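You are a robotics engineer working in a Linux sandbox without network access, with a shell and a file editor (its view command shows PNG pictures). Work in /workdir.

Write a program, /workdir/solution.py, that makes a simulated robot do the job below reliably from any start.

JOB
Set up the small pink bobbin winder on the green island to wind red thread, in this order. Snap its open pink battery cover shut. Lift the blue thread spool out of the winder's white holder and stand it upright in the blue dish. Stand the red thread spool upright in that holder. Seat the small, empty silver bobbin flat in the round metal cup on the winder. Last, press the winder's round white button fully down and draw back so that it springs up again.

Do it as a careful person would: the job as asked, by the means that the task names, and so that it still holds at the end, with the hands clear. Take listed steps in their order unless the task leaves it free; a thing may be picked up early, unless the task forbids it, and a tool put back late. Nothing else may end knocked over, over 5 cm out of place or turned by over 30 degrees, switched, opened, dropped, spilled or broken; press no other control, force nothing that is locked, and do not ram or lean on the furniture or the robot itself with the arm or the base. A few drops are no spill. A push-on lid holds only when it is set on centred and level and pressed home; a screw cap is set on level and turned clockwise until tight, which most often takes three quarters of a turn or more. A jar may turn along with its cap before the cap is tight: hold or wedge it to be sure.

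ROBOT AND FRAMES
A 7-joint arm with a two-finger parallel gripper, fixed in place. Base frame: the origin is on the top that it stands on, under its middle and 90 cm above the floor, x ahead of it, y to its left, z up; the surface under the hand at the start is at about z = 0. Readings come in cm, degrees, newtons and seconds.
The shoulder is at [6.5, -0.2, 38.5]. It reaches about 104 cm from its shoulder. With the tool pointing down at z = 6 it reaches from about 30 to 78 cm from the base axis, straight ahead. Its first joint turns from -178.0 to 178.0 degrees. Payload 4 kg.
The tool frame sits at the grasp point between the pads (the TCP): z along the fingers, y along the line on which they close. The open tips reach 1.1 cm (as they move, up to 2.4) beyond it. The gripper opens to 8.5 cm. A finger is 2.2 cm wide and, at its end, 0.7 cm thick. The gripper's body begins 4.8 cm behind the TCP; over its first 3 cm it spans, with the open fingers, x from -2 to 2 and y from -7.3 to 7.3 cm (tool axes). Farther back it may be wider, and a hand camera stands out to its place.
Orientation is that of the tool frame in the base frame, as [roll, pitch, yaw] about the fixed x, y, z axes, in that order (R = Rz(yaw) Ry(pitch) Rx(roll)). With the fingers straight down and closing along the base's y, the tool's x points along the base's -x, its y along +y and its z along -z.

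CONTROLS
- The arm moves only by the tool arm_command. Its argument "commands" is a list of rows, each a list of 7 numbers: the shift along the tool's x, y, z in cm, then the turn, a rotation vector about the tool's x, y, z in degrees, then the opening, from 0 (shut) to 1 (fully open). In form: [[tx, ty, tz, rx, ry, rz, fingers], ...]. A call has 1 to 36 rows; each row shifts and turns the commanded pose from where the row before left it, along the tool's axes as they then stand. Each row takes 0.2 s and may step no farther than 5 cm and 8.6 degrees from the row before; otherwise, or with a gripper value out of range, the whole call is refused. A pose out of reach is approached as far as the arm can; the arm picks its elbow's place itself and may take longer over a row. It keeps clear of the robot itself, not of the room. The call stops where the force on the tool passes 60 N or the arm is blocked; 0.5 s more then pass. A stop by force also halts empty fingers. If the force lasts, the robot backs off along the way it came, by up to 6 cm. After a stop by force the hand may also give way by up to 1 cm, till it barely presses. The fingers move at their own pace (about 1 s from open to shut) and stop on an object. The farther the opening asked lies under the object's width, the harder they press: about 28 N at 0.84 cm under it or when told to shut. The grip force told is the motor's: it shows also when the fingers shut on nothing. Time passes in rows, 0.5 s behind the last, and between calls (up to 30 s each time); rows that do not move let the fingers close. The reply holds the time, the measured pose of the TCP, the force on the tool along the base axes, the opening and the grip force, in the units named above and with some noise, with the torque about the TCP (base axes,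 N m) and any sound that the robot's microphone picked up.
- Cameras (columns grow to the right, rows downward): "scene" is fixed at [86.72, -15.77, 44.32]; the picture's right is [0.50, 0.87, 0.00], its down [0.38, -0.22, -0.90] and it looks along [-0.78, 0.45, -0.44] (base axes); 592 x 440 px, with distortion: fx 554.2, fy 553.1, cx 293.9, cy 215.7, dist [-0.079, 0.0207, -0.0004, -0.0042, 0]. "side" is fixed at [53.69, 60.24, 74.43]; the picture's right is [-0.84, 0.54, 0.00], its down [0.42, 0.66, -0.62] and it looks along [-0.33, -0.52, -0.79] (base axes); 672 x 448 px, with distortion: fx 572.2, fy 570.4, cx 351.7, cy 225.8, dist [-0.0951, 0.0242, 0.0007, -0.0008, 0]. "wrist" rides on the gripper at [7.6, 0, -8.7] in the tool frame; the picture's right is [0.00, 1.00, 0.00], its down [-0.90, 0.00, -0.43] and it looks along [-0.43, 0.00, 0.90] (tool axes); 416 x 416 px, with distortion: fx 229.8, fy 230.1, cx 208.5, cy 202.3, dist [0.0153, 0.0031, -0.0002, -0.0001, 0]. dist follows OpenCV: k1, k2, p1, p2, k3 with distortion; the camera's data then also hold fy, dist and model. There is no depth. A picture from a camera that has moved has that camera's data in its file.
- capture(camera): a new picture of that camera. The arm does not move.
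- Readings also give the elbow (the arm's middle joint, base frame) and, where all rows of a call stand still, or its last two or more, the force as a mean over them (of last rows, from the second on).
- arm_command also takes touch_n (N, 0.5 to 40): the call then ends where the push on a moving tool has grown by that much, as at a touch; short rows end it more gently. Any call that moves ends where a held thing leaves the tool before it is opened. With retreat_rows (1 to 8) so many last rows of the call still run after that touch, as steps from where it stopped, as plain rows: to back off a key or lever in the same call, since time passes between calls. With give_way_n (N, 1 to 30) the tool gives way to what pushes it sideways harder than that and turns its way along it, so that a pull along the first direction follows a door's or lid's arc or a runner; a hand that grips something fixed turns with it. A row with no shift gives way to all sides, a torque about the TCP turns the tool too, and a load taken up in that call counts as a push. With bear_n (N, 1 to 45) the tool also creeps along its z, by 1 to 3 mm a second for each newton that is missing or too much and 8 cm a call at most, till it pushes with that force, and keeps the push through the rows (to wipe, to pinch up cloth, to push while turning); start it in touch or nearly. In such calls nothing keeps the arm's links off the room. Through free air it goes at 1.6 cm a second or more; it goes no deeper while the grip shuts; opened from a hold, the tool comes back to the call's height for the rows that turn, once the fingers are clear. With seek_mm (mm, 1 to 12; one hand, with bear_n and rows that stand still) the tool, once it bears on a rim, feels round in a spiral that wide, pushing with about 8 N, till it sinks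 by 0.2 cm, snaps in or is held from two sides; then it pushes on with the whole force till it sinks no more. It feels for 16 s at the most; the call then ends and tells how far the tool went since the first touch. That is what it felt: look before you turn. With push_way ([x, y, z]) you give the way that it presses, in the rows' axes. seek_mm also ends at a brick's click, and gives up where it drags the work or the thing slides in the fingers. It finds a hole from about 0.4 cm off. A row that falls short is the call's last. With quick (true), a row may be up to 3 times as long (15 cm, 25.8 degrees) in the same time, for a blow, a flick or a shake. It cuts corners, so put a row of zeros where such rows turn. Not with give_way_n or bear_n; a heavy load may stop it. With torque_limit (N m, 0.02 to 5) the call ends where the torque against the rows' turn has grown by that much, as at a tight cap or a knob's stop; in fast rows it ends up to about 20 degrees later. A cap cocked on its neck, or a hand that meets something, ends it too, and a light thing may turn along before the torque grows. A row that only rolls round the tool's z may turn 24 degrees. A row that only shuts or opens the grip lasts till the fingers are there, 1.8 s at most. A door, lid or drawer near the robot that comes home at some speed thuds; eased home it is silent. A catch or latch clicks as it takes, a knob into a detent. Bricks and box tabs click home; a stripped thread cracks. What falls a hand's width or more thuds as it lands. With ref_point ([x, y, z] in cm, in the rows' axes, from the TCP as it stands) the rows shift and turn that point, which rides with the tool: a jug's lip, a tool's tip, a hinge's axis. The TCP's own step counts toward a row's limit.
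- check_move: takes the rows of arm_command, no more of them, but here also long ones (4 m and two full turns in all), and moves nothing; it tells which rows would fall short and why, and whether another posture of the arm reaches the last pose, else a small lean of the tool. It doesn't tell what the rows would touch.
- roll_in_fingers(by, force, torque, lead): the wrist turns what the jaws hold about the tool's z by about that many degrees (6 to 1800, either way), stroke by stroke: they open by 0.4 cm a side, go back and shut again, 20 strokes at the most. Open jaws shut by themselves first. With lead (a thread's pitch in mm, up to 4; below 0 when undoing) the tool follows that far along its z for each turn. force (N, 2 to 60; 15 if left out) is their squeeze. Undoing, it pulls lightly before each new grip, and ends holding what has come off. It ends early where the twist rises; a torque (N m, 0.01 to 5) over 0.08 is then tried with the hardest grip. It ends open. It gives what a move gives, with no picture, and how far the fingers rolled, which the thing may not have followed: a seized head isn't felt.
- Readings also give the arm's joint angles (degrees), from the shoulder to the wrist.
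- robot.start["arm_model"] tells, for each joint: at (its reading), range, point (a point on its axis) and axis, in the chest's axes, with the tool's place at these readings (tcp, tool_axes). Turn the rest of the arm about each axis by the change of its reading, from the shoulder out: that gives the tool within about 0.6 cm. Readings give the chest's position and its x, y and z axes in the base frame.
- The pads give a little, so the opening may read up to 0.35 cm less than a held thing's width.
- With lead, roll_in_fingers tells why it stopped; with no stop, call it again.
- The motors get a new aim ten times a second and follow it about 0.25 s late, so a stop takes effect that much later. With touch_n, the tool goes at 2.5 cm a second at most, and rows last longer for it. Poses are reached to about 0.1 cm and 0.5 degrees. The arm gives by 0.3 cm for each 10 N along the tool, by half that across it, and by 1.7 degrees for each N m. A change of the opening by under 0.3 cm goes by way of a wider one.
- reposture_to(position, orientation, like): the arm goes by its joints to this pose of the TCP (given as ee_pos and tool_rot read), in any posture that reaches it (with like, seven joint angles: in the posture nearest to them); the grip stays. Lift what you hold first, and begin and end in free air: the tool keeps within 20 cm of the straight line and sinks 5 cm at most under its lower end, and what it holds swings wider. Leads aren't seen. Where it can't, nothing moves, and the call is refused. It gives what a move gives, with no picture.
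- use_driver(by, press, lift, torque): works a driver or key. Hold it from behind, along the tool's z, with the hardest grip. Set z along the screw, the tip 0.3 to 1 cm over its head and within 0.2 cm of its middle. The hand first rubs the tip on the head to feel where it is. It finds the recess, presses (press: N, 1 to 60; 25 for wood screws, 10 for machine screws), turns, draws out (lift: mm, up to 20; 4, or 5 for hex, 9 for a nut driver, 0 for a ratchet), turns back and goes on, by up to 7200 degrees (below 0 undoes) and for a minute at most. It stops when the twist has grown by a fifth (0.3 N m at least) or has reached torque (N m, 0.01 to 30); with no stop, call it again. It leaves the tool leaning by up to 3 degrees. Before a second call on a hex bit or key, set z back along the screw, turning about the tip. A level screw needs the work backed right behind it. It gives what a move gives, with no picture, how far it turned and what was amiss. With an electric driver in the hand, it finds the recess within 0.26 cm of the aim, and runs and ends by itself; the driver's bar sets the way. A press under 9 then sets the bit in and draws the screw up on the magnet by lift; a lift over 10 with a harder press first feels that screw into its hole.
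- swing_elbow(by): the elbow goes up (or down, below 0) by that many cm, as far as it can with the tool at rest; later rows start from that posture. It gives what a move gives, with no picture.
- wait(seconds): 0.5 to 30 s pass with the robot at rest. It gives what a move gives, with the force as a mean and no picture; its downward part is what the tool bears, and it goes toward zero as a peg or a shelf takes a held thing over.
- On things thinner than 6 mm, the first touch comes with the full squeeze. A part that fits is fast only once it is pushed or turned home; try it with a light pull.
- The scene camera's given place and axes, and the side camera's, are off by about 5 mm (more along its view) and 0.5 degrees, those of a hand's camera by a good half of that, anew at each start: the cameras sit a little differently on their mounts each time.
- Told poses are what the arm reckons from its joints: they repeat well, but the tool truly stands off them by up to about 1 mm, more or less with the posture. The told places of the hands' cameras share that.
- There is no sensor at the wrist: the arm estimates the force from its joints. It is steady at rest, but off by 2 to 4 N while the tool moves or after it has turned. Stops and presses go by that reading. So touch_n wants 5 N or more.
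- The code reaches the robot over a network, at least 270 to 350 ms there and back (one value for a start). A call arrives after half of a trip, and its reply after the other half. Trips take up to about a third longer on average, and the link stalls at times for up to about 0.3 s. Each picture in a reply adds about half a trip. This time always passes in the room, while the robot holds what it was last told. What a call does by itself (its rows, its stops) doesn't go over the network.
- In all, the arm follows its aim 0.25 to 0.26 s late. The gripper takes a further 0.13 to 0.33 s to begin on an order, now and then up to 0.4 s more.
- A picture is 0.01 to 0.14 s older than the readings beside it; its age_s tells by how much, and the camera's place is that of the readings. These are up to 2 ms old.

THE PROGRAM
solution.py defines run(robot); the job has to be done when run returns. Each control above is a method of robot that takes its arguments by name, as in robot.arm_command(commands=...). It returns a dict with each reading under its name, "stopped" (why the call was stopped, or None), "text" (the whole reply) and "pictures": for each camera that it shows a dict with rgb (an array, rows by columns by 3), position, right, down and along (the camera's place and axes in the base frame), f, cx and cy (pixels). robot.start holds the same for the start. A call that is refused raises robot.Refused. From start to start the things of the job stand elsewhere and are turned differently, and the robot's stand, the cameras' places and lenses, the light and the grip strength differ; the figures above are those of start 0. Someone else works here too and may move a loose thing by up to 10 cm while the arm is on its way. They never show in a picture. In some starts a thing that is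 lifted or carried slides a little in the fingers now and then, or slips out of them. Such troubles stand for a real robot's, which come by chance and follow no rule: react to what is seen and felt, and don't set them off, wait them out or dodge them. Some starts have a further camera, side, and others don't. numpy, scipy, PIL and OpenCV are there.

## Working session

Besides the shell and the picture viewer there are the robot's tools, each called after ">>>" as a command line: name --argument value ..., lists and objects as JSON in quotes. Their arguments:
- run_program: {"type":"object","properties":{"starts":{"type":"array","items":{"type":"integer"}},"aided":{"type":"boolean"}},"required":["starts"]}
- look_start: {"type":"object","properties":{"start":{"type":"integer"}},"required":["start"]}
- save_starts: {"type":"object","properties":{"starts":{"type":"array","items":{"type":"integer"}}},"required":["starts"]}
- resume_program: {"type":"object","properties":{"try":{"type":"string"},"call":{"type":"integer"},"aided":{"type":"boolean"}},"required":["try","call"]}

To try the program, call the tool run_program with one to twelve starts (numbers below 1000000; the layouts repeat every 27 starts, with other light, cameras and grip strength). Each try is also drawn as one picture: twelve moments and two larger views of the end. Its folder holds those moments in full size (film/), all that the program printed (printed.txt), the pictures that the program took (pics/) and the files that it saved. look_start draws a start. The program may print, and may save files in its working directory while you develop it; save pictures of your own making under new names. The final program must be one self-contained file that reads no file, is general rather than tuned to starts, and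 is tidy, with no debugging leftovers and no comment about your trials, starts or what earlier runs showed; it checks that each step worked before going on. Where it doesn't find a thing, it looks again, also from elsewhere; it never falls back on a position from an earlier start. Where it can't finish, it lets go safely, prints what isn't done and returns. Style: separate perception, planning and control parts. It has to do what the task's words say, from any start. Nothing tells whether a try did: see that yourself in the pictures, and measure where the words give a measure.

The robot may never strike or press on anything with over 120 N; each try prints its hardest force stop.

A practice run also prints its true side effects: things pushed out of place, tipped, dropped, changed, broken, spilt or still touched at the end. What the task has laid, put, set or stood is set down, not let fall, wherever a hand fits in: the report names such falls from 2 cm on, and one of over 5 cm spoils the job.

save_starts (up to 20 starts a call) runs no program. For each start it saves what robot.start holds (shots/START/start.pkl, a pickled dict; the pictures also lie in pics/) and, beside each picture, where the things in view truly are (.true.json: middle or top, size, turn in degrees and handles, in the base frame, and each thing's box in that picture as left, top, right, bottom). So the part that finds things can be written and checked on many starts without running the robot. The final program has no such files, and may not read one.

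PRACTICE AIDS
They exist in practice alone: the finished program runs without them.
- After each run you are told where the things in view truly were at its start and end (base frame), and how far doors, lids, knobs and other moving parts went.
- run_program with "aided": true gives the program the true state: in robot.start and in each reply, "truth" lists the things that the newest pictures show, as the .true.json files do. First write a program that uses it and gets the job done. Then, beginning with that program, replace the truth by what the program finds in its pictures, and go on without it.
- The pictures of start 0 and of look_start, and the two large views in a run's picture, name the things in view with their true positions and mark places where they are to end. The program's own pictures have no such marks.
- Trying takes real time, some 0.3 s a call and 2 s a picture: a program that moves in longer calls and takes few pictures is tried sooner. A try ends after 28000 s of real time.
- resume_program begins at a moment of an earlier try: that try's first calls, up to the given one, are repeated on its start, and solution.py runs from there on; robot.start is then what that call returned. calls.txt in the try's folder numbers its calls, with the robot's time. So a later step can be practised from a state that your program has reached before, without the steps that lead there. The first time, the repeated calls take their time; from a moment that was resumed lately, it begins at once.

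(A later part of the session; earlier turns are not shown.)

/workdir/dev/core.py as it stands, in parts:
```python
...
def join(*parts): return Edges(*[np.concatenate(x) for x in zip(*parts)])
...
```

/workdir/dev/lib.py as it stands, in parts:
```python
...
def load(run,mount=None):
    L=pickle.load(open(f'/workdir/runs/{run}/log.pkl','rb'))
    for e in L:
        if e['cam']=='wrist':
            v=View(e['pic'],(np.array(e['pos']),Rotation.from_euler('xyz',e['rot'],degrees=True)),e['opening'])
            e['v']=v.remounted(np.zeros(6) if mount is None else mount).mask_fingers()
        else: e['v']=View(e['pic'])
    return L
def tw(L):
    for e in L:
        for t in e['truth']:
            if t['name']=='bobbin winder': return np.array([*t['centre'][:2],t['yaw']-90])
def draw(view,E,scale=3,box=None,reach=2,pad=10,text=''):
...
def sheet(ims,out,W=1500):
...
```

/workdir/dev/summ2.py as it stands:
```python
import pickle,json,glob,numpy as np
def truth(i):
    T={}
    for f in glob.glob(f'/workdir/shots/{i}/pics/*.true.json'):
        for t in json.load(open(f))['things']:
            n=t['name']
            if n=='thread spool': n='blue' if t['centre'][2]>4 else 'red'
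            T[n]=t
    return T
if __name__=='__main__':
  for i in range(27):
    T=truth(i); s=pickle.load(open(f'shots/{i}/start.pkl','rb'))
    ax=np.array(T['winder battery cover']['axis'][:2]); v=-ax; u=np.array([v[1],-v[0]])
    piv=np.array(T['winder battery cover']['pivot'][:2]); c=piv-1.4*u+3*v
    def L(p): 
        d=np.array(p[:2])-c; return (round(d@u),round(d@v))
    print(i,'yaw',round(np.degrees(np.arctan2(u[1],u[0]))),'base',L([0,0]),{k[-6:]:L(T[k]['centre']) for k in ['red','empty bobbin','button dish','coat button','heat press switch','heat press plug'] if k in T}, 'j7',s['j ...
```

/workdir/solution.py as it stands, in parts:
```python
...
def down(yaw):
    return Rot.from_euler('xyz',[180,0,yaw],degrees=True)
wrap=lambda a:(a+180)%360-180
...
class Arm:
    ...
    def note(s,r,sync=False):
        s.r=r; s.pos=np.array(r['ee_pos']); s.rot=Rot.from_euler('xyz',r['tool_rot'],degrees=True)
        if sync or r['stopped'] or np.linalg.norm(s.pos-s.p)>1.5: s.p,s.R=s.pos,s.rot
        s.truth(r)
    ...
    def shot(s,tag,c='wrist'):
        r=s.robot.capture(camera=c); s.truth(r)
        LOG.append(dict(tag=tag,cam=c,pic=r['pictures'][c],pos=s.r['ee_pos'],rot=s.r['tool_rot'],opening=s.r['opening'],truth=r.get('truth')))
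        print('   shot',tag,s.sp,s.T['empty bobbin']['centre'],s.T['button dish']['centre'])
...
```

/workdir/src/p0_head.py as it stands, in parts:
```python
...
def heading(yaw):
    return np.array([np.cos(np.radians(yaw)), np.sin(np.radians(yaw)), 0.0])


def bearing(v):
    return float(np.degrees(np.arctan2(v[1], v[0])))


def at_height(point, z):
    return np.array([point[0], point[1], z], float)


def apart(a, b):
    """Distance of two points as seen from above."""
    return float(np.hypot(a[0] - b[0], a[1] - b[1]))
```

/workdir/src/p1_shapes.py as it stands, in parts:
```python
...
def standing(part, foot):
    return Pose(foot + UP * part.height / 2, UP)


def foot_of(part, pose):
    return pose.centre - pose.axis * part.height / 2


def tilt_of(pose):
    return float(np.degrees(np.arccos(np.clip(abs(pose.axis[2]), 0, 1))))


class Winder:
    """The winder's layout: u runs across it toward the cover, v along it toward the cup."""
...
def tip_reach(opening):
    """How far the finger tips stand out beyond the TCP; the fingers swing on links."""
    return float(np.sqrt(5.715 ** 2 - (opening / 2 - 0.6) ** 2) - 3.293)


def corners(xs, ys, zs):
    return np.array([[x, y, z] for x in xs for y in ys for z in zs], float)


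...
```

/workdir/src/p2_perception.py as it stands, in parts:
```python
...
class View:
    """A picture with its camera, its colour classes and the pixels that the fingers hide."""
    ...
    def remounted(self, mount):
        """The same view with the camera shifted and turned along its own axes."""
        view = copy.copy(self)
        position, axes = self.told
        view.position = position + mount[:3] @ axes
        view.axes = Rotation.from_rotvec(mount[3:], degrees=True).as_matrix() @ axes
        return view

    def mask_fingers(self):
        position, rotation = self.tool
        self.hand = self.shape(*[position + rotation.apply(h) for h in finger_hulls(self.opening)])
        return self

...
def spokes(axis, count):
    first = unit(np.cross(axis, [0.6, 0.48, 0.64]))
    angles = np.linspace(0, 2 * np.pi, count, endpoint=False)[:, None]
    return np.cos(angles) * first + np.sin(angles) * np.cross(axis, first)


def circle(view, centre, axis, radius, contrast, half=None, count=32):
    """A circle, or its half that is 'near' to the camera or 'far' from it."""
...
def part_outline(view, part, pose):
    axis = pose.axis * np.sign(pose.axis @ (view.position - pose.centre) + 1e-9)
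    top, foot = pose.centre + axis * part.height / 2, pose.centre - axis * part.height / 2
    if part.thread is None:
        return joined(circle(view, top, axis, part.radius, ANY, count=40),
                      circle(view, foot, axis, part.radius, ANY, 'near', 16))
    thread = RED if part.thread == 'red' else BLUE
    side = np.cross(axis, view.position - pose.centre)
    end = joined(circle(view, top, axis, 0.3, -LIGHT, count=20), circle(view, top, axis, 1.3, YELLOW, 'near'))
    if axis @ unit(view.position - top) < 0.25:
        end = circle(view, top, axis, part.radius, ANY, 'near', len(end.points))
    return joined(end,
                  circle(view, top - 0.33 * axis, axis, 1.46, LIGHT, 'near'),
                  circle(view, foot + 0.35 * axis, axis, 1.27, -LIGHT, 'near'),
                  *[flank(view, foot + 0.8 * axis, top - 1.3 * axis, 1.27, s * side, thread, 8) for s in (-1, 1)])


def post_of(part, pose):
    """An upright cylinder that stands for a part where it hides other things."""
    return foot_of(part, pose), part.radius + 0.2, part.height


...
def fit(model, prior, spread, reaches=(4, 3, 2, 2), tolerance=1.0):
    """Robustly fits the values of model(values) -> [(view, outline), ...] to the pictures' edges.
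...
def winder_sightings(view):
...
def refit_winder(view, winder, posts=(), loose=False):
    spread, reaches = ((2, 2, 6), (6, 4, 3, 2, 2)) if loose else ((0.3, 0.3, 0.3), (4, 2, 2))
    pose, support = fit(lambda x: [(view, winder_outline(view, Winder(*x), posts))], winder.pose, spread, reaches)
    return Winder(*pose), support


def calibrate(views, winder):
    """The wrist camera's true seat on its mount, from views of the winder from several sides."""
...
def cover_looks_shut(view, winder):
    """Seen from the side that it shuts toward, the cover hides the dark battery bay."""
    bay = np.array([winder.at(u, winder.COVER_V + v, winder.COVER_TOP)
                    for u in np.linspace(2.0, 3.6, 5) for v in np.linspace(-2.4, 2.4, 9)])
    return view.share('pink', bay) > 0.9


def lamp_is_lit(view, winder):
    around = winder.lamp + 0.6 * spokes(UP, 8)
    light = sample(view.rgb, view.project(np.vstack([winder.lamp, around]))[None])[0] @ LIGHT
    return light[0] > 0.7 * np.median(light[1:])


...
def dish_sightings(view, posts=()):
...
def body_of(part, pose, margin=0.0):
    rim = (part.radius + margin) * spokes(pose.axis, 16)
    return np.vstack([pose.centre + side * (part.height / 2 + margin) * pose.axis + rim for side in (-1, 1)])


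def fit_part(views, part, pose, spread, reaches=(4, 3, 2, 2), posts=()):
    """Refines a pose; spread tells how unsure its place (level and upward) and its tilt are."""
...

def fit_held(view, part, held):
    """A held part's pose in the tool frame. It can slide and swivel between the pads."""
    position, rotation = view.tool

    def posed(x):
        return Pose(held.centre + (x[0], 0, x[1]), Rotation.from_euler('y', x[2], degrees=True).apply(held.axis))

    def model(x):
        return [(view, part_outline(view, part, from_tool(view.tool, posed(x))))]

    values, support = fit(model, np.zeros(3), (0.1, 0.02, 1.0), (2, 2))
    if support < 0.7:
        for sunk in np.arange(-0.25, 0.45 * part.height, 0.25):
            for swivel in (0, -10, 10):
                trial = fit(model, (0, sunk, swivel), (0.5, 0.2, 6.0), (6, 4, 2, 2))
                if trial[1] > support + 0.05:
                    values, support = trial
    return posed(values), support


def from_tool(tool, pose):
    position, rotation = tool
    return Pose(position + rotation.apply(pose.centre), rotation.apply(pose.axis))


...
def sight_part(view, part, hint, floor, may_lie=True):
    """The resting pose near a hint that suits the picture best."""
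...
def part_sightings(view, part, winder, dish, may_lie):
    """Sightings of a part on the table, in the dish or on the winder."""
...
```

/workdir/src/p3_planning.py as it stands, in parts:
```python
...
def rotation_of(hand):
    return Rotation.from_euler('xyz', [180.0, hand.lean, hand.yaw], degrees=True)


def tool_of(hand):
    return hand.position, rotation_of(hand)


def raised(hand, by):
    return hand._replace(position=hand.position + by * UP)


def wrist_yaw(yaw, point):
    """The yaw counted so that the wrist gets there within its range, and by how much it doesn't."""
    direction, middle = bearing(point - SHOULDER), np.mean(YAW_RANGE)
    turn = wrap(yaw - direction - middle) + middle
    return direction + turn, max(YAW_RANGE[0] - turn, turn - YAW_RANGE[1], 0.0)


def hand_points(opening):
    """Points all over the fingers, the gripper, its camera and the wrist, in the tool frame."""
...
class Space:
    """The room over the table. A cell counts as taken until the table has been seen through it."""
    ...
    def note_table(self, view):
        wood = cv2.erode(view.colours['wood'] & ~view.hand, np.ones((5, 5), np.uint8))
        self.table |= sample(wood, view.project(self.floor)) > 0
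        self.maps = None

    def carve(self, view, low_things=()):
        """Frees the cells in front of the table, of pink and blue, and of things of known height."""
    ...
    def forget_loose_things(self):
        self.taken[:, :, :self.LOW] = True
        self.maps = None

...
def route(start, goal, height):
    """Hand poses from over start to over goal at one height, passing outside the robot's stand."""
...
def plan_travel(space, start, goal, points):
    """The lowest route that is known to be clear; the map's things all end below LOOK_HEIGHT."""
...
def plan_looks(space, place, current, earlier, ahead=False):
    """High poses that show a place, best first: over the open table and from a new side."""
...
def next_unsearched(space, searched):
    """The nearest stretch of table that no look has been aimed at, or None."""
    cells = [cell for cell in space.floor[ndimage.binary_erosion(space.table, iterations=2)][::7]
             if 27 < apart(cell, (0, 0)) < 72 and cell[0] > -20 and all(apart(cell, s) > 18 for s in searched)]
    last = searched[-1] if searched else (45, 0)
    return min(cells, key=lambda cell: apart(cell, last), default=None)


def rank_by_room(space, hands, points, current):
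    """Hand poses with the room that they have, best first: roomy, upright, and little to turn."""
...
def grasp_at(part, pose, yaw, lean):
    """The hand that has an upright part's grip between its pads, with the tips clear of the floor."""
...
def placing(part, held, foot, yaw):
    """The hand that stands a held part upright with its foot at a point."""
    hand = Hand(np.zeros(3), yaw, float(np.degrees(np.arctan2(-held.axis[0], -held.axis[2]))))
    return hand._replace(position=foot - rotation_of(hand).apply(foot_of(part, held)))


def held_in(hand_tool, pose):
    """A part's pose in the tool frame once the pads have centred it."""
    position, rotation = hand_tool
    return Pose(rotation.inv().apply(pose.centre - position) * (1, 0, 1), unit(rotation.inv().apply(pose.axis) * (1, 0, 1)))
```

```bash
cd /workdir; cat > src/p4_control.py <<'E'
# ======================================================================= control

class Setback(Exception):
    """A step went wrong in a way that another try may mend."""


class Failure(Exception):
    """The job can't be finished."""


class Arm:
    """Moves the tool through poses in the base frame and keeps track of the commanded one."""

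    def __init__(self, robot):
        self.robot = robot
        self.grip = 1.0
        self.mount = np.zeros(6)
        self.reply = robot.start
        self.hand = Hand(self.position, self.reply['tool_rot'][2], 0.0)
        self.aim = self.tool

    @property
    def position(self):
        return np.array(self.reply['ee_pos'], float)

    @property
    def tool(self):
        return self.position, Rotation.from_euler('xyz', self.reply['tool_rot'], degrees=True)

    @property
    def opening(self):
        return float(self.reply['opening'])

    def rows(self, hands, step, aim):
        position, rotation = aim
        rows = []
        for hand in hands:
            shift, turn = hand.position - position, (rotation.inv() * rotation_of(hand)).as_rotvec(degrees=True)
            count = int(max(np.linalg.norm(shift) / step, np.linalg.norm(turn) / 8.3)) + 1
            for _ in range(count):
                rows.append([float(x) for x in (*rotation.inv().apply(shift / count), *turn / count, self.grip)])
                rotation = rotation * Rotation.from_rotvec(turn / count, degrees=True)
            position = hand.position
        return rows

    def follow(self, hands, step=2.6, touch=None, rest=2):
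        """Goes through the poses and tells whether it got to the last without being stopped."""
        rows = self.rows(hands, step, self.aim) + [[0.0] * 6 + [self.grip]] * rest
        guard = {} if touch is None else {'touch_n': touch}
        self.sounds = ''
        for first in range(0, len(rows), 36):
            self.reply = self.robot.arm_command(commands=rows[first:first + 36], **guard)
            self.sounds += str(self.reply.get('heard') or '')
            if self.reply['stopped']:
                break
        if hands:
            self.hand, self.aim = hands[-1], tool_of(hands[-1])
        position, rotation = self.tool
        astray = np.linalg.norm(position - self.aim[0]) > 1.0 or (rotation.inv() * self.aim[1]).magnitude() > 0.07
        if self.reply['stopped'] or astray:
            self.take_pose_as_it_is()
            return False
        return True

    def take_pose_as_it_is(self):
        _, lean, yaw = self.reply['tool_rot']
        self.hand = Hand(self.position, self.hand.yaw + wrap(yaw - self.hand.yaw), lean)
        self.aim = self.tool

    def shift(self, by, **how):
        return self.follow([self.hand._replace(position=self.hand.position + by)], **how)

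    def centre_on(self, point):
        """Takes out the last bit of level error between the measured TCP and a point."""
        for _ in range(2):
            if apart(point, self.position) > 0.035:
                self.shift(at_height(point - self.position, 0), step=0.5)

    def open_to(self, width):
        self.grip = min(width / FULL_OPENING, 1.0)
        self.follow([], rest=1)

    def reaches(self, hands):
        ends = hands[::max(len(hands) // 8, 1)] + hands[-1:]
        rows = []
        position, rotation = self.aim
        for hand in ends:
            turn = (rotation.inv() * rotation_of(hand)).as_rotvec(degrees=True)
            rows.append([float(x) for x in (*rotation.inv().apply(hand.position - position), *turn, self.grip)])
            position, rotation = tool_of(hand)
        return 'every row is in reach' in self.robot.check_move(commands=rows)['text']

    def take_up_posture(self, point):
        """Goes over a point with the elbow out to the left and low, under whatever hangs above."""
        self.follow([Hand(at_height(self.position, max(self.position[2], 33.0)), self.hand.yaw, 0.0)])
        direction = bearing(point - SHOULDER)
        hand = Hand(at_height(point, 31.0), direction - 90, 0.0)
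        self.reply = self.robot.reposture_to(
            position=[float(x) for x in hand.position], orientation=[180.0, 0.0, float(wrap(hand.yaw))],
            like=[direction + 45, 65.0, 75.0, 100.0, -60.0, 80.0, -30.0])
        self.hand = hand
        self.take_pose_as_it_is()

    def keep_elbow_low(self):
        height = self.reply['elbow'][2]
        if not 46 < height < 63:
            self.reply = self.robot.swing_elbow(by=float(55 - height))

    def look(self):
        picture = self.robot.capture(camera='wrist')['pictures']['wrist']
        return View(picture, self.tool, self.opening).remounted(self.mount).mask_fingers()


class Job:
    """The steps of the job. Each is checked, and tried again where that can help."""
    TRIES = 6

    def __init__(self, robot):
        self.robot = robot
        self.arm = Arm(robot)
        self.space = Space()
        self.cameras = [name for name in robot.start['pictures'] if name != 'wrist']
        self.views = []
        self.winder = self.dish = None
        self.part = self.held = None
        self.let_fall = set()
        self.postured = False

    # ---- Moving and looking.

    def body_points(self):
        points = hand_points(self.arm.opening)
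        return points if self.held is None else np.vstack([points, body_of(self.part, self.held)])

    def check_hold(self):
        if self.held is not None and self.arm.opening < 2 * self.part.radius - 0.6:
            self.held = None
            self.let_fall.add(self.part)
            raise Setback(f'the {self.part.name} slipped out of the fingers')

    def move(self, hands, **how):
        arrived = self.arm.follow(hands, **how)
        self.check_hold()
        if not arrived:
            raise Setback(f"the arm didn't get where it was sent: {self.arm.reply['stopped'] or 'out of reach'}")

    def travel(self, goal):
        self.move(plan_travel(self.space, self.arm.hand, goal, self.body_points()))
        self.arm.keep_elbow_low()

    def rise_to(self, height):
        if self.arm.position[2] < height - 0.2:
            self.move([self.arm.hand._replace(position=at_height(self.arm.hand.position, height))], step=1.5)

    def first_in_reach(self, hands):
        for hand in hands[:25]:
            if self.arm.reaches(route(self.arm.hand, hand, max(self.arm.position[2], hand.position[2], 14)) + [hand]):
                return hand
        raise Setback('no pose for this is in reach')

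    def posts(self, view):
        return [] if self.held is None else [post_of(self.part, from_tool(view.tool, self.held))]

    def look(self):
        view = self.arm.look()
        self.views = self.views[-5:] + [view]
        return view

    def map_room(self, view, *poses):
        """Adds a view to the map; poses are parts, with their places, that are to count as free."""
        low = [(body_of(part, pose, 0.3), 0) for part, pose in poses]
        if self.winder is not None:
            low.append((np.array([self.winder.at(*c) for c in corners((-5, 5), (-8, 8), (0, 5))]), 9))
        if self.dish is not None:
            rim = (DISH_RADIUS + 0.5) * spokes(UP, 16) + self.dish
            low.append((np.vstack([rim, rim + DISH_HEIGHT * UP]), 6))
        self.space.carve(view, low)

    def look_from_above(self, place, earlier=()):
        if not self.postured:
            self.arm.take_up_posture(place)
            self.postured = True
        if self.held is None and self.arm.opening < FULL_OPENING - 0.5:
            self.rise_to(LOOK_HEIGHT)
            self.arm.open_to(FULL_OPENING)
        self.travel(self.first_in_reach(plan_looks(self.space, place, self.arm.hand, earlier, self.held is not None)))
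        view = self.look()
        self.map_room(view)
        return view

    def fixed_views(self):
        views = [View(self.robot.capture(camera=name)['pictures'][name]) for name in self.cameras]
        for view in views:
            self.space.note_table(view)
        return views

    def seek(self, name, sightings_in, first_place=None):
        """Follows up the best leads, then sweeps the table, till the wrist camera shows a thing."""
        if first_place is None:
            leads = [s for view in self.fixed_views() + self.views for s in sightings_in(view)]
        else:
            leads = [Sighting(1.0, first_place, None)]
        searched, cameras = [], []
        for count in range(18):
            if count in (1, 4, 9):
                leads += [s for view in self.fixed_views() for s in sightings_in(view)]
            lead = max(leads, key=lambda s: s.score * 0.45 ** sum(apart(s.place, p) < 6 for p in searched), default=None)
            if lead is not None and lead.score * 0.45 ** sum(apart(lead.place, p) < 6 for p in searched) > 0.22:
                place = lead.place
            else:
                place = next_unsearched(self.space, searched)
                if place is None:
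                    break
            try:
                view = self.look_from_above(place, [c for c, p in zip(cameras, searched) if apart(p, place) < 10])
            except Setback as why:
                if self.part in self.let_fall and 'slipped' in str(why):
                    raise
                searched.append(place)
                cameras.append(place)
                continue
            searched.append(place)
            cameras.append(view.position)
            found = sightings_in(view)
            if found and found[0].score > 0.5 and apart(found[0].place, place) < 13:
                return found[0].thing, view
            leads += found
        raise Failure(f'the {name} was not found')

    # ---- The winder.

    def survey(self):
        """Finds the winder, and on it how the wrist camera sits on its mount."""
        self.winder, high = self.seek('winder', winder_sightings)
        self.yaw = min((wrist_yaw(self.winder.yaw + side, self.winder.centre)[0] for side in (-90, 90)),
                       key=lambda yaw: abs(yaw - bearing(self.winder.centre - SHOULDER) + 60))
        views = [high]
        turn = 85 if self.arm.hand.yaw > self.yaw else -85
        for yaw in (self.yaw + turn, self.yaw - turn, self.yaw):
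            self.move([Hand(at_height(self.winder.centre, 14.5) - 3 * heading(yaw), yaw, 0.0)], rest=3)
            views.append(self.look())
        self.winder, self.arm.mount, support = calibrate(views, self.winder)
        if support < 0.6:
            raise Failure("the winder doesn't look as it should")
        self.space = Space()
        self.views = [view.remounted(self.arm.mount).mask_fingers() for view in views]
        for view in self.views:
            self.map_room(view)

    def over_winder(self, u, v, z):
        return Hand(self.winder.at(u, v, z), self.yaw, 0.0)

    def track_winder(self, view):
        winder, support = refit_winder(view, self.winder, self.posts(view))
        if support < 0.4:
            raise Setback("the winder isn't where it was")
        self.winder = winder

    def shut_cover(self):
        tip, hinge = tip_reach(0), Winder.HINGE_U
        self.travel(self.over_winder(0.1, -1.3, 14.5))
        self.track_winder(self.look())
        self.arm.open_to(0)
        self.move([self.over_winder(0.1, -1.3, 14.5), self.over_winder(0.1, -1.3, 7.3 + tip)], step=1.2, touch=10)
        self.move([self.over_winder(hinge - 0.7 + 2 * np.sin(a), -1.3, 5.45 + tip + 2 * np.cos(a))
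                   for a in np.radians(np.linspace(0, 80, 7))], step=0.3, rest=0)
        clicked = 'click' in self.arm.sounds
        self.move([self.over_winder(3.0, Winder.COVER_V, Winder.COVER_TOP + 1.2 + tip)], step=1.0, rest=0)
        self.arm.follow([self.over_winder(3.0, Winder.COVER_V, Winder.COVER_TOP - 0.9 + tip)], step=0.1, touch=12)
        home = clicked or 'click' in self.arm.sounds or self.arm.position[2] - tip < Winder.COVER_TOP + 0.05
        self.rise_to(14.5)
        self.arm.open_to(FULL_OPENING)
        self.move([self.over_winder(5.5, -1.5, 14.5)])
        if not (home and cover_looks_shut(self.look(), self.winder)):
            raise Setback("the cover didn't snap shut")

    def press_button(self):
        tip = tip_reach(0)
        self.travel(Hand(at_height(self.winder.button, 14.5), self.yaw, 0.0))
        self.track_winder(self.look())
        self.arm.open_to(0)
        self.move([self.arm.hand._replace(position=self.winder.button + (tip + 0.8) * UP)], step=1.2, touch=10)
        self.arm.centre_on(self.winder.button)
        self.arm.shift(-2.3 * UP, step=0.1, touch=25)
        clicked = 'click' in self.arm.sounds
        self.rise_to(14.5)
        self.arm.open_to(FULL_OPENING)
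        self.move([self.over_winder(0, 0, 14.5)._replace(position=self.winder.at(0, 0, 14.5) - 3 * heading(self.yaw))])
        if not (lamp_is_lit(self.look(), self.winder) or clicked):
            raise Setback("the button didn't go down")

    # ---- Picking up.

    def find_part(self, part):
        def sightings_in(view):
            return part_sightings(view, part, self.winder, self.dish, part in self.let_fall)

        self.space.forget_loose_things()
        return self.seek(part.name, sightings_in)

    def roomy_hand(self, hands, points, place, view, *poses):
        """The hand pose with the most room; looks from further sides while that is in doubt."""
        cameras = []
        for count in range(4):
            self.map_room(view, *poses)
            cameras.append(view.position)
            ranked = rank_by_room(self.space, hands, points, self.arm.hand)
            if count == 3 or ranked[0][1] >= 2.0 and ranked[0][0].lean == hands[0].lean:
                break
            view = self.look_from_above(place, cameras)
        return self.first_in_reach([hand for hand, _ in ranked])

    def grip(self, part, pose, hand, steady=False):
        """Takes a part that stands at pose with the hand turned as given, and lifts it."""
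        width = 2 * part.radius
        self.travel(raised(hand, 8.0 if hand.position[2] < 6 else 5.5))
        self.arm.open_to(width + 2.3)
        view = self.look()
        sighting = sight_part(view, part, pose.centre, foot_of(part, pose)[2], False)
        if sighting.score < 0.3:
            raise Setback(f"the {part.name} isn't where it was")
        pose = sighting.thing
        hand = grasp_at(part, pose, hand.yaw, hand.lean)
        self.move([raised(hand, self.arm.hand.position[2] - hand.position[2])], rest=0)
        self.move([hand], step=1.0, touch=8)
        view = self.look()
        pose, support = fit_part([view], part, pose, (0.3, 0.01, 0.1))
        if support < 0.45:
            raise Setback(f"the {part.name} isn't between the fingers")
        self.arm.centre_on(grasp_at(part, pose, hand.yaw, hand.lean).position)
        self.arm.open_to(0)
        if abs(self.arm.opening - width) > 0.45:
            raise Setback(f"the fingers didn't close on the {part.name}")
        self.part, self.held = part, held_in(self.arm.tool, pose)
        self.rise_to(max(self.arm.position[2] + 3, 13.5))

    def pick_up(self, part):
        pose, view = self.find_part(part)
        hands = [grasp_at(part, pose, yaw, lean) for lean in (0.0, 10.0, 20.0) for yaw in range(0, 360, 15)]
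        hand = self.roomy_hand(hands, hand_points(2 * part.radius + 2.3), pose.centre, view, (part, pose))
        self.grip(part, pose, hand)

    # ---- Setting down.

    def check_grip(self):
        """A new picture, with the held part's pose brought up to date from it."""
        view = self.look()
        held, support = fit_held(view, self.part, self.held)
        if support > 0.45:
            self.held = held
        return view

    def release(self):
        width = 2 * self.part.radius
        self.held = None
        self.arm.open_to(width + 1.5)
        self.rise_to(14.5)

    def seat(self, target, rim, yaw):
        """Lowers the held part into a seat; target() gives its floor, as last seen."""
        part = self.part
        for miss in ((0, 0), (0, 0), (0.2, 0), (-0.2, 0), (0, 0.2), (0, -0.2)):
            self.move([placing(part, self.held, at_height(target(), rim + 0.7), yaw)], step=1.0, touch=8)
            self.track_winder(self.check_grip())
            hand = placing(part, self.held, at_height(target(), rim + 0.7) + (*miss, 0), yaw)
            if abs(hand.lean - self.arm.hand.lean) > 1:
                self.move([hand], step=0.5)
            self.arm.centre_on(hand.position)
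            self.arm.shift((target()[2] - 0.8 - (rim + 0.7)) * UP, step=0.12, touch=5)
            self.check_hold()
            depth = foot_of(part, from_tool(self.arm.tool, self.held))[2] - target()[2]
            print(part.name, 'stopped', round(depth, 2))
            if depth < 0.55 * (rim - target()[2]):
                return self.release()
            self.rise_to(self.arm.position[2] + 0.8)
        raise Setback(f"the {part.name} didn't go into its seat")

    def put_on_winder(self, part, target, rim):
        if self.held is None:
            self.pick_up(part)
        self.travel(placing(part, self.held, at_height(target(), 9.8 if part is BOBBIN else 8.8), self.yaw))
        self.track_winder(self.check_grip())
        self.seat(target, rim, self.yaw)
        self.arm.open_to(FULL_OPENING)
        views = []
        for turn in (0, 70):
            self.move([Hand(at_height(target(), 14.5) - 1.5 * heading(self.yaw + turn), self.yaw + turn, 0.0)])
            views.append(self.look())
        pose, support = fit_part(views, part, standing(part, target()), (0.3, 0.3, 10.0))
        print(part.name, (foot_of(part, pose) - target()).round(2), round(tilt_of(pose), 1), round(support, 2))

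    def red_spool_to_holder(self):
        self.put_on_winder(RED_SPOOL, lambda: self.winder.holder, Winder.HOLDER_RIM)

    def bobbin_to_cup(self):
        self.put_on_winder(BOBBIN, lambda: self.winder.cup, Winder.CUP_RIM)

    def blue_spool_to_dish(self):
        part = BLUE_SPOOL
        self.space.forget_loose_things()
        self.dish, view = self.seek('dish', lambda view: dish_sightings(view, self.posts(view) if view.tool else ()))
        in_holder = standing(part, self.winder.holder)
        grasp = grasp_at(part, in_holder, self.yaw, 0.0)
        held = held_in(tool_of(grasp), in_holder)
        hands = [placing(part, held, self.dish, yaw) for yaw in range(0, 360, 15)]
        yaw = self.roomy_hand([raised(h, 4) for h in hands], hand_points(4.5), self.dish, view).yaw
        self.grip(part, in_holder, grasp)
        self.travel(placing(part, self.held, at_height(self.dish, 8.8), yaw))
        for height in (4.5, 1.5):
            view = self.check_grip()
            found = dish_sightings(view, self.posts(view))
            print('dish', [(round(s.score, 2), (s.place - self.dish).round(2)) for s in found])
            if not found or found[0].score < 0.3:
                raise Setback("the dish isn't where it was")
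            self.dish = found[0].thing
            hand = placing(part, self.held, at_height(self.dish, height), yaw)
            self.move([raised(hand, self.arm.hand.position[2] - hand.position[2]), hand], step=1.0, touch=8)
        self.arm.shift(-2.0 * UP, step=0.12, touch=5)
        print('blue stopped', foot_of(part, from_tool(self.arm.tool, self.held)).round(2))
        self.release()
        view = self.look()
        print(sight_part(view, part, self.dish + 2.5 * UP, DISH_FLOOR, False))


def run(robot):
    job = Job(robot)
    job.survey()
    for step in (job.shut_cover, job.blue_spool_to_dish, job.red_spool_to_holder, job.bobbin_to_cup, job.press_button):
        step()
    job.rise_to(22)
E
cat > dev/tail.py <<'E'


# ---- development wrapper: records every call for offline replay
import pickle as _pickle, traceback as _tb, builtins as _b
_run = run
class _Rec:
    def __init__(s, robot): s._r = robot; s.start = robot.start; s.Refused = robot.Refused; s.log = []
    def __getattr__(s, name):
        def call(**kw):
            try: r = getattr(s._r, name)(**kw)
            except s._r.Refused as e:
                s.log.append((name, kw, str(e))); raise
            s.log.append((name, kw, dict(r))); return r
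        return call
_lines = []
def print(*a): _lines.append(f'[{len(_rec.log)}] ' + ' '.join(map(str, a)))
def run(robot):
    global _rec
    _rec = _Rec(robot)
    try: _run(_rec)
    except Exception: print(_tb.format_exc())
    _pickle.dump((dict(robot.start), _rec.log), open('rec.pkl', 'wb')); open('notes.txt', 'w').write('\n'.join(_lines) + '\n')
E
cat > build.sh <<'E'
#!/bin/bash
cd /workdir; cat src/p[0-9]*.py > solution.py
[ "$1" = final ] || cat dev/tail.py $2 >> solution.py
python3 -m pyflakes solution.py 2>/dev/null; python3 -c "import ast;ast.parse(open('solution.py').read())"; wc -l solution.py
E
chmod +x build.sh; ./build.sh; cat > dev/t9.py <<'E'
from lib import *
M=pickle.load(open('mounts.pkl','rb'))
for r in M:
    L=load(f'005_start{r}'); t=time.time(); S=winder_sightings(L[0]['v']); w=tw(L)
    W,m,s=calibrate([e['v'] for e in L[:4]],S[0].thing); print(r,[round(x.score,2) for x in S],(W.pose-w).round(2),m.round(2),round(s,2),round(time.time()-t,1))
    L=load(f'005_start{r}',m)
    for part,I,key in((RED_SPOOL,(13,14),'thread spool'),(BOBBIN,(21,22),'empty bobbin')):
        print('  ',part.name,[[round(x.score,2) for x in part_sightings(L[i]['v'],part,W,None,False)[:3]] for i in I],end='')
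    print('  dish',[[round(x.score,2) for x in dish_sightings(L[i]['v'])] for i in (10,11,12)],'lamp',lamp_is_lit(L[29]['v'],W),lamp_is_lit(L[31]['v'],W))
    for part,i0,I in((RED_SPOOL,15,(17,18,19)),(BOBBIN,23,(25,26,27))):
        v=L[i0]['v']; p=sight_part(L[i0-1]['v'],part,at_height(v.tool[0],part.height/2),0,False).thing; p,s=fit_part([v],part,p,(.3,.01,.1)); h=held_in(L[i0+1]['v'].tool,p); print('     ',h.centre.round(2),round(s,2),end=' ')
        for i in I:
            h2,s=fit_held(L[i]['v'],part,h); print((h2.centre-h.centre).round(2)[::2],round(np.degrees(np.arcsin(h2.axis[0])),1),round(s,2),end=' ')
        print()
E
cd dev; python3 t9.py
```

```text
1285 solution.py
2 [0.82] [ 1.8000e-01 -2.0000e-02  3.6032e+02] [ 0.14  0.05 -0.02 -0.09 -0.18 -0.06] 0.94 4.0
   red spool [[0.09], [0.88]]   bobbin [[np.float64(0.88), np.float64(0.3), 0.09], [np.float64(0.81), np.float64(0.33), np.float64(0.22)]]  dish [[0.97], [0.86], [1.0]] lamp False True
      [-0.12 -0.    2.34] 0.85 [0.01 0.  ] -0.1 0.79 [-0.04 -0.  ] -0.1 0.84 [ 0.02 -0.  ] -0.1 0.87 
      [-0.07 -0.    2.36] 0.87 [-0.02 -0.  ] 0.2 0.84 [-0.01 -0.  ] 0.0 0.81 [0.01 0.  ] 0.0 0.8 
5 [0.68] [2.0000e-02 7.0000e-02 3.5972e+02] [-0.26 -0.28  0.81  0.35 -0.1  -0.09] 0.92 3.6
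   red spool [[], [0.9]]   bobbin [[np.float64(0.69), 0.1, 0.05], [np.float64(0.82), 0.19, 0.09]]  dish [[0.86], [0.75], [1.0]] lamp False True
      [-0.08 -0.    2.23] 0.92 [-0.06  0.28] -0.4 0.34 [-0.02 -0.  ] -0.1 0.73 [ 0.01 -0.  ] -0.1 0.88 
      [ 0.02 -0.    2.45] 0.87 [-0.2   0.23] 3.3 0.79 [-0.02 -0.  ] 0.2 0.71 [-0. -0.] 0.2 0.71 
6 [0.93] [-0.05 -0.02 -0.16] [0.25 0.08 0.14 0.04 0.36 0.18] 0.95 3.5
   red spool [[], [0.89]]   bobbin [[np.float64(0.62), np.float64(0.3), np.float64(0.29)], [np.float64(0.8), 0.09, 0.04]]  dish [[0.95], [0.83], [1.0]] lamp False True
      [-0.07 -0.    2.18] 0.87 [0.07 0.  ] -0.1 0.82 [-0. -0.] -0.4 0.9 [ 0.01 -0.  ] -0.4 0.92 
      [0.04 0.   2.41] 0.79 [0. 0.] 0.2 0.71 [-0.29  0.25] 2.7 0.85 [-0.24  0.26] 2.9 0.88 
7 [0.86] [ 0.01  0.03 -0.13] [-0.1  -0.28 -0.31  0.33 -0.3  -0.16] 0.92 3.5
   red spool [[], [0.85]]   bobbin [[np.float64(0.71), np.float64(0.41), 0.01], [np.float64(0.72), np.float64(0.22), 0.14]]  dish [[0.91], [0.79], [1.0]] lamp False True
      [-0.14  0.    2.44] 0.87 [0.02 0.  ] 0.0 0.55 [0.02 0.  ] -0.0 0.66 [-0.09  0.22] -0.7 0.59 
      [ 0.01 -0.    2.34] 0.87 [-0.33  0.45] 4.9 0.78 [0.03 0.  ] 0.3 0.8 [0.04 0.  ] 0.2 0.84 
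10 [0.9] [ 3.0000e-02 -8.0000e-02  3.5998e+02] [ 0.09  0.54  0.41  0.15 -0.07 -0.02] 0.95 3.4
   red spool [[], [0.72]]   bobbin [[np.float64(0.41), 0.03, 0.02], [np.float64(0.91), 0.05, 0.0]]  dish [[0.92], [0.83], [1.0]] lamp False True
      [-0.04  0.    2.3 ] 0.94 [-0.01  0.  ] -0.1 0.73 [-0.01 -0.  ] -0.1 0.86 [-0.17  0.25] -0.9 0.59 
      [ 0.1  -0.    2.44] 0.87 [-0.03 -0.  ] 0.1 0.77 [0.08 0.  ] 0.3 0.77 [0.08 0.  ] 0.2 0.7 
13 [0.93] [4.0000e-02 0.0000e+00 3.6014e+02] [-0.04 -0.21  0.17  0.13 -0.43 -0.21] 0.94 3.7
   red spool [[], [0.86]]   bobbin [[np.float64(0.63), np.float64(0.24), 0.15], [np.float64(0.85), 0.1, 0.04]]  dish [[0.89], [0.77], [1.0]] lamp False True
      [-0.19 -0.    2.41] 0.91 [ 0.22 -0.19] 0.1 0.75 [0.01 0.  ] -0.1 0.8 [-0. -0.] -0.3 0.92 
      [-0.05  0.    2.41] 0.83 [-0.06 -0.04] 6.1 0.91 [-0.14 -0.02] 5.6 0.62 [-0.04 -0.  ] 0.4 0.78 
```

```bash
cd /workdir/dev; wc -l ../src/*; cat > t10.py <<'E'
from lib import *
M=pickle.load(open('mounts.pkl','rb')); ims=[]; ims2=[]
for r in M:
    L=load(f'005_start{r}',M[r][3:])
    for part,i0,I in((RED_SPOOL,15,(17,19)),(BOBBIN,23,(25,26,27))):
        v=L[i0]['v']; p=sight_part(L[i0-1]['v'],part,at_height(v.tool[0],part.height/2),0,False).thing; p,s=fit_part([v],part,p,(.3,.01,.1)); h=held_in(L[i0+1]['v'].tool,p)
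        for i in I:
            v=L[i]['v']; (ims if part is RED_SPOOL else ims2).append(draw(v,part_outline(v,part,from_tool(v.tool,h)),3 if part is RED_SPOOL else 4,pad=9,text=f'{r}/{i}'))
sheet(ims+ims2,'a.png')
E
python3 t10.py
```

```text
   42 ../src/p0_head.py
   83 ../src/p1_shapes.py
  508 ../src/p2_perception.py
  200 ../src/p3_planning.py
  430 ../src/p4_control.py
 1263 total
```

View /workdir/dev/a.png

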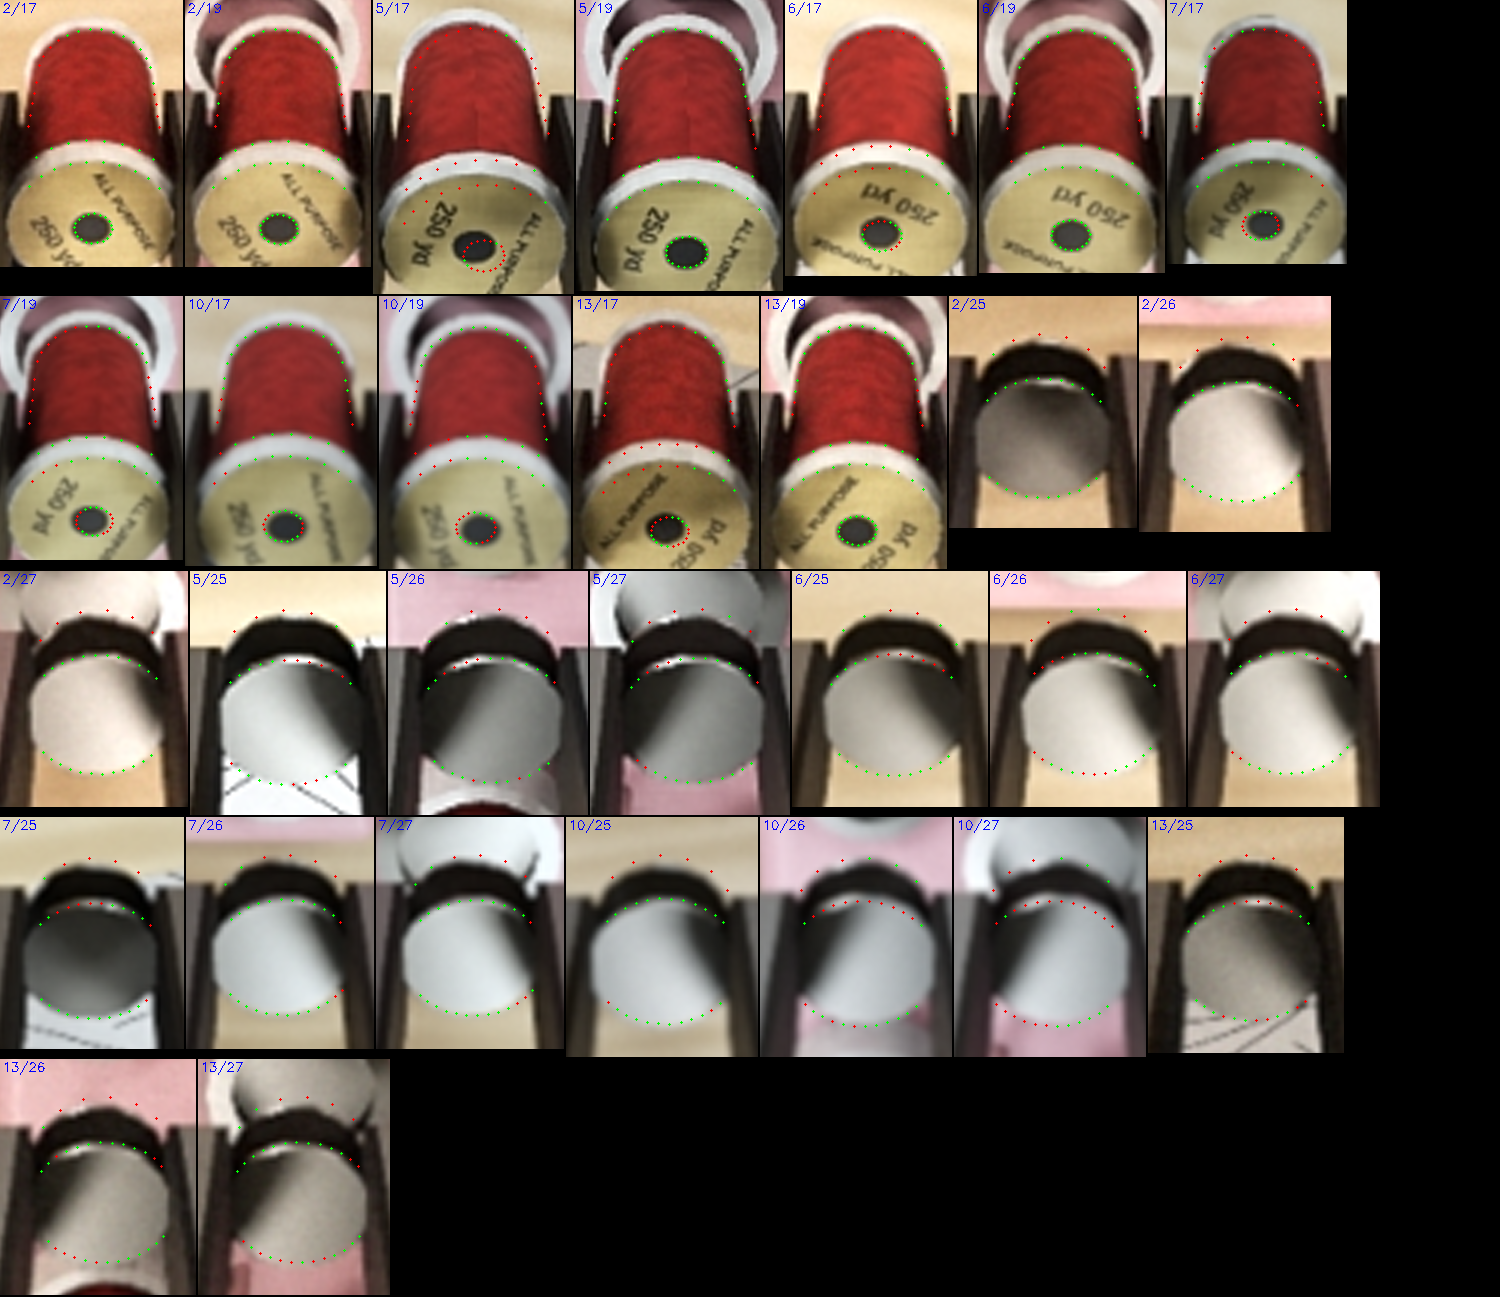

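```bash
cd /workdir; python3 - <<'E'
s=open('src/p2_perception.py').read()
s=s.replace("circle(view, foot, axis, part.radius, ANY, 'near', 16))","circle(view, foot + 0.15 * axis, axis, part.radius - 0.02, ANY, 'near', 20))")
a=s.index("def fit_held"); b=s.index("def from_tool")
s=s[:a]+'''def fit_held(view, part, held):
    """A held part's pose in the tool frame. It can slide and swivel between the pads."""
    def posed(x):
        return Pose(held.centre + x[:3], Rotation.from_euler('y', x[3], degrees=True).apply(held.axis))

    def model(x):
        return [(view, part_outline(view, part, from_tool(view.tool, posed(x))))]

    values, support = fit(model, np.zeros(4), (0.1, 0.05, 0.02, 1.0), (2, 2))
    if support < 0.55:
        trials = [fit(model, (0, 0, sunk, swivel), (0.3, 0.05, 0.2, 6.0), (5, 3, 2, 2))
                  for sunk in np.arange(-0.25, 0.45 * part.height, 0.25) for swivel in (0, -10, 10)]
        slid = max(trials, key=lambda trial: trial[1])
        if slid[1] > support + 0.15:
            values, support = slid
    return posed(values), support


'''+s[b:]
open('src/p2_perception.py','w').write(s)
s=open('src/p4_control.py').read()
a=s.index("        self.reply = robot.start\n"); b=s.index("    @property\n    def opening")
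s=s[:a]+'''        self.sounds = ''
        self.note(robot.start)
        self.hand = Hand(self.position, self.reply['tool_rot'][2], 0.0)
        self.aim = self.tool
        place, turn = camera_pose(robot.start['pictures']['wrist'])
        self.tool_in_camera = turn.inv().apply(self.position - place), turn.inv() * self.tool[1]

    def note(self, reply):
        self.reply = reply
        self.tool = np.array(reply['ee_pos'], float), Rotation.from_euler('xyz', reply['tool_rot'], degrees=True)

    @property
    def position(self):
        return self.tool[0]

'''+s[b:]
s=s.replace("self.reply = self.robot.arm_command(commands=rows[first:first + 36], **guard)","self.note(self.robot.arm_command(commands=rows[first:first + 36], **guard))")
s=s.replace("self.reply = self.robot.reposture_to(","self.note(self.robot.reposture_to(").replace("80.0, -30.0])","80.0, -30.0]))")
s=s.replace("self.reply = self.robot.swing_elbow(by=float(55 - height))","self.note(self.robot.swing_elbow(by=float(55 - height)))")
s=s.replace('''        return View(picture, self.tool''','''        place, turn = camera_pose(picture)
        self.tool = place + turn.apply(self.tool_in_camera[0]), turn * self.tool_in_camera[1]
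        return View(picture, self.tool''')
s=s.replace('''class Arm:''','''def camera_pose(picture):
    axes = np.array([picture['right'], picture['down'], picture['along']], float)
    return np.array(picture['position'], float), Rotation.from_matrix(axes.T)


class Arm:''')
open('src/p4_control.py','w').write(s)
E
./build.sh; python3 -c "
import pickle; s=pickle.load(open('shots/3/start.pkl','rb')); p=s['pictures']['wrist']; print({k:v for k,v in p.items() if k!='rgb'}, s['tool_rot'], s['ee_pos'])"
```

```text
1293 solution.py
{'position': array([33.29, 12.86, 43.59]), 'right': array([ 2.3e-03,  1.0e+00, -3.0e-04]), 'down': array([ 0.9032, -0.002 ,  0.4291]), 'along': array([ 0.4291, -0.0013, -0.9032]), 'f': 229.8, 'cx': 208.5, 'cy': 202.3, 'fy': 230.1, 'dist': array([ 0.0153,  0.0031, -0.0002, -0.0001,  0.    ]), 'model': 'radial', 'age_s': 0.022} [-180.0, 0.0, 179.9] [40.98, 12.84, 34.89]
```

>>> run_program --starts '[2]'

```text
start 2: the program ran to its end; ended at 200 s after 91 calls; force stops 0; side effects: spool red was dragged, not carried; picture: runs/009_start2/film.png
truly, at the start (base frame, cm): winder battery cover middle [44.7, -6.5, 7.2], turned to 90.0 degrees (shut 0.0, open 90.0); thread spool middle [41.2, -8.0, 6.1], turned 0.0 degrees; button dish middle [39.0, 22.9, 1.8], turned -54.0 degrees; thread spool middle [33.9, 4.8, 2.5], turned 109.0 degrees; winder spool holder top [41.2, -8.0, 3.6], turned 90.0 degrees; empty bobbin middle [46.5, 10.8, 0.6], turned -113.0 degrees; inside of the winder spindle top [41.2, 1.0, 4.1], turned 90.0 degrees; winder button middle [45.4, 1.3, 3.9], slid to -0.0 (shut 0.0, open 0.3); heat press switch middle [68.6, 8.9, 15.9], turned to -0.0 degrees (shut 0.0, open 50.0); heat press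 dial middle [68.6, 14.1, 5.5], turned to 0.0 degrees (shut 0.0, open 180.0)
truly, at the end (base frame, cm): winder battery cover middle [46.3, -6.5, 5.0], turned to -0.0 degrees (shut 0.0, open 90.0); thread spool middle [39.3, 23.2, 2.9], turned 150.0 degrees; button dish middle [39.0, 22.9, 1.8], turned -54.0 degrees; thread spool middle [38.1, 7.7, 2.5], turned 106.0 degrees; winder spool holder top [41.2, -8.0, 3.6], turned 90.0 degrees; empty bobbin middle [46.5, 10.8, 0.6], turned -113.0 degrees; inside of the winder spindle top [41.2, 1.0, 4.1], turned 90.0 degrees; winder button middle [45.4, 1.3, 3.9], slid to -0.0 (shut 0.0, open 0.3); winder spindle middle [41.2, 1.0, 4.1], turned to 0.0 degrees (shut 0.0, open 360.0); bobbin winder middle [43.0, -3.5, 3.0], turned 90.0 degrees; coat button middle [30.0, -22.5, 0.2], turned 0.0 degrees; heat press cord middle [62.1, -14.5, 2.5]; heat press dial middle [68.6, 14.1, 5.5], turned to 0.0 degrees (shut 0.0, open 180.0); heat press switch middle [68.6, 8.9, 15.9], turned to -0.0 degrees (shut 0.0, open 50.0); heat press plug middle [59.5, -20.8, 12.7], turned 180.0 degrees
truly, parts that move: winder battery cover turns from 0 (shut) to 90 (open) degrees: 90 at the start, -0 to 90 on the way, -0 at the end; winder button slides from 0 (shut) to 3 (open) mm: -0 at the start, -0 to -0 on the way, -0 at the end; heat press switch turns from 0 (shut) to 50 (open) degrees: -0 at the start, -0 to -0 on the way, -0 at the end; heat press dial turns from 0 (shut) to 180 (open) degrees: 0 at the start, 0 to 0 on the way, 0 at the end; winder spindle turns from 0 (shut) to 360 (open) degrees: 0 at the start, 0 to 0 on the way, 0 at the end; winder battery bay spring slides from 0 (shut) to 3 (open) mm: 1.7 at the start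, 1.7 to 1.7 on the way, 1.7 at the end
```

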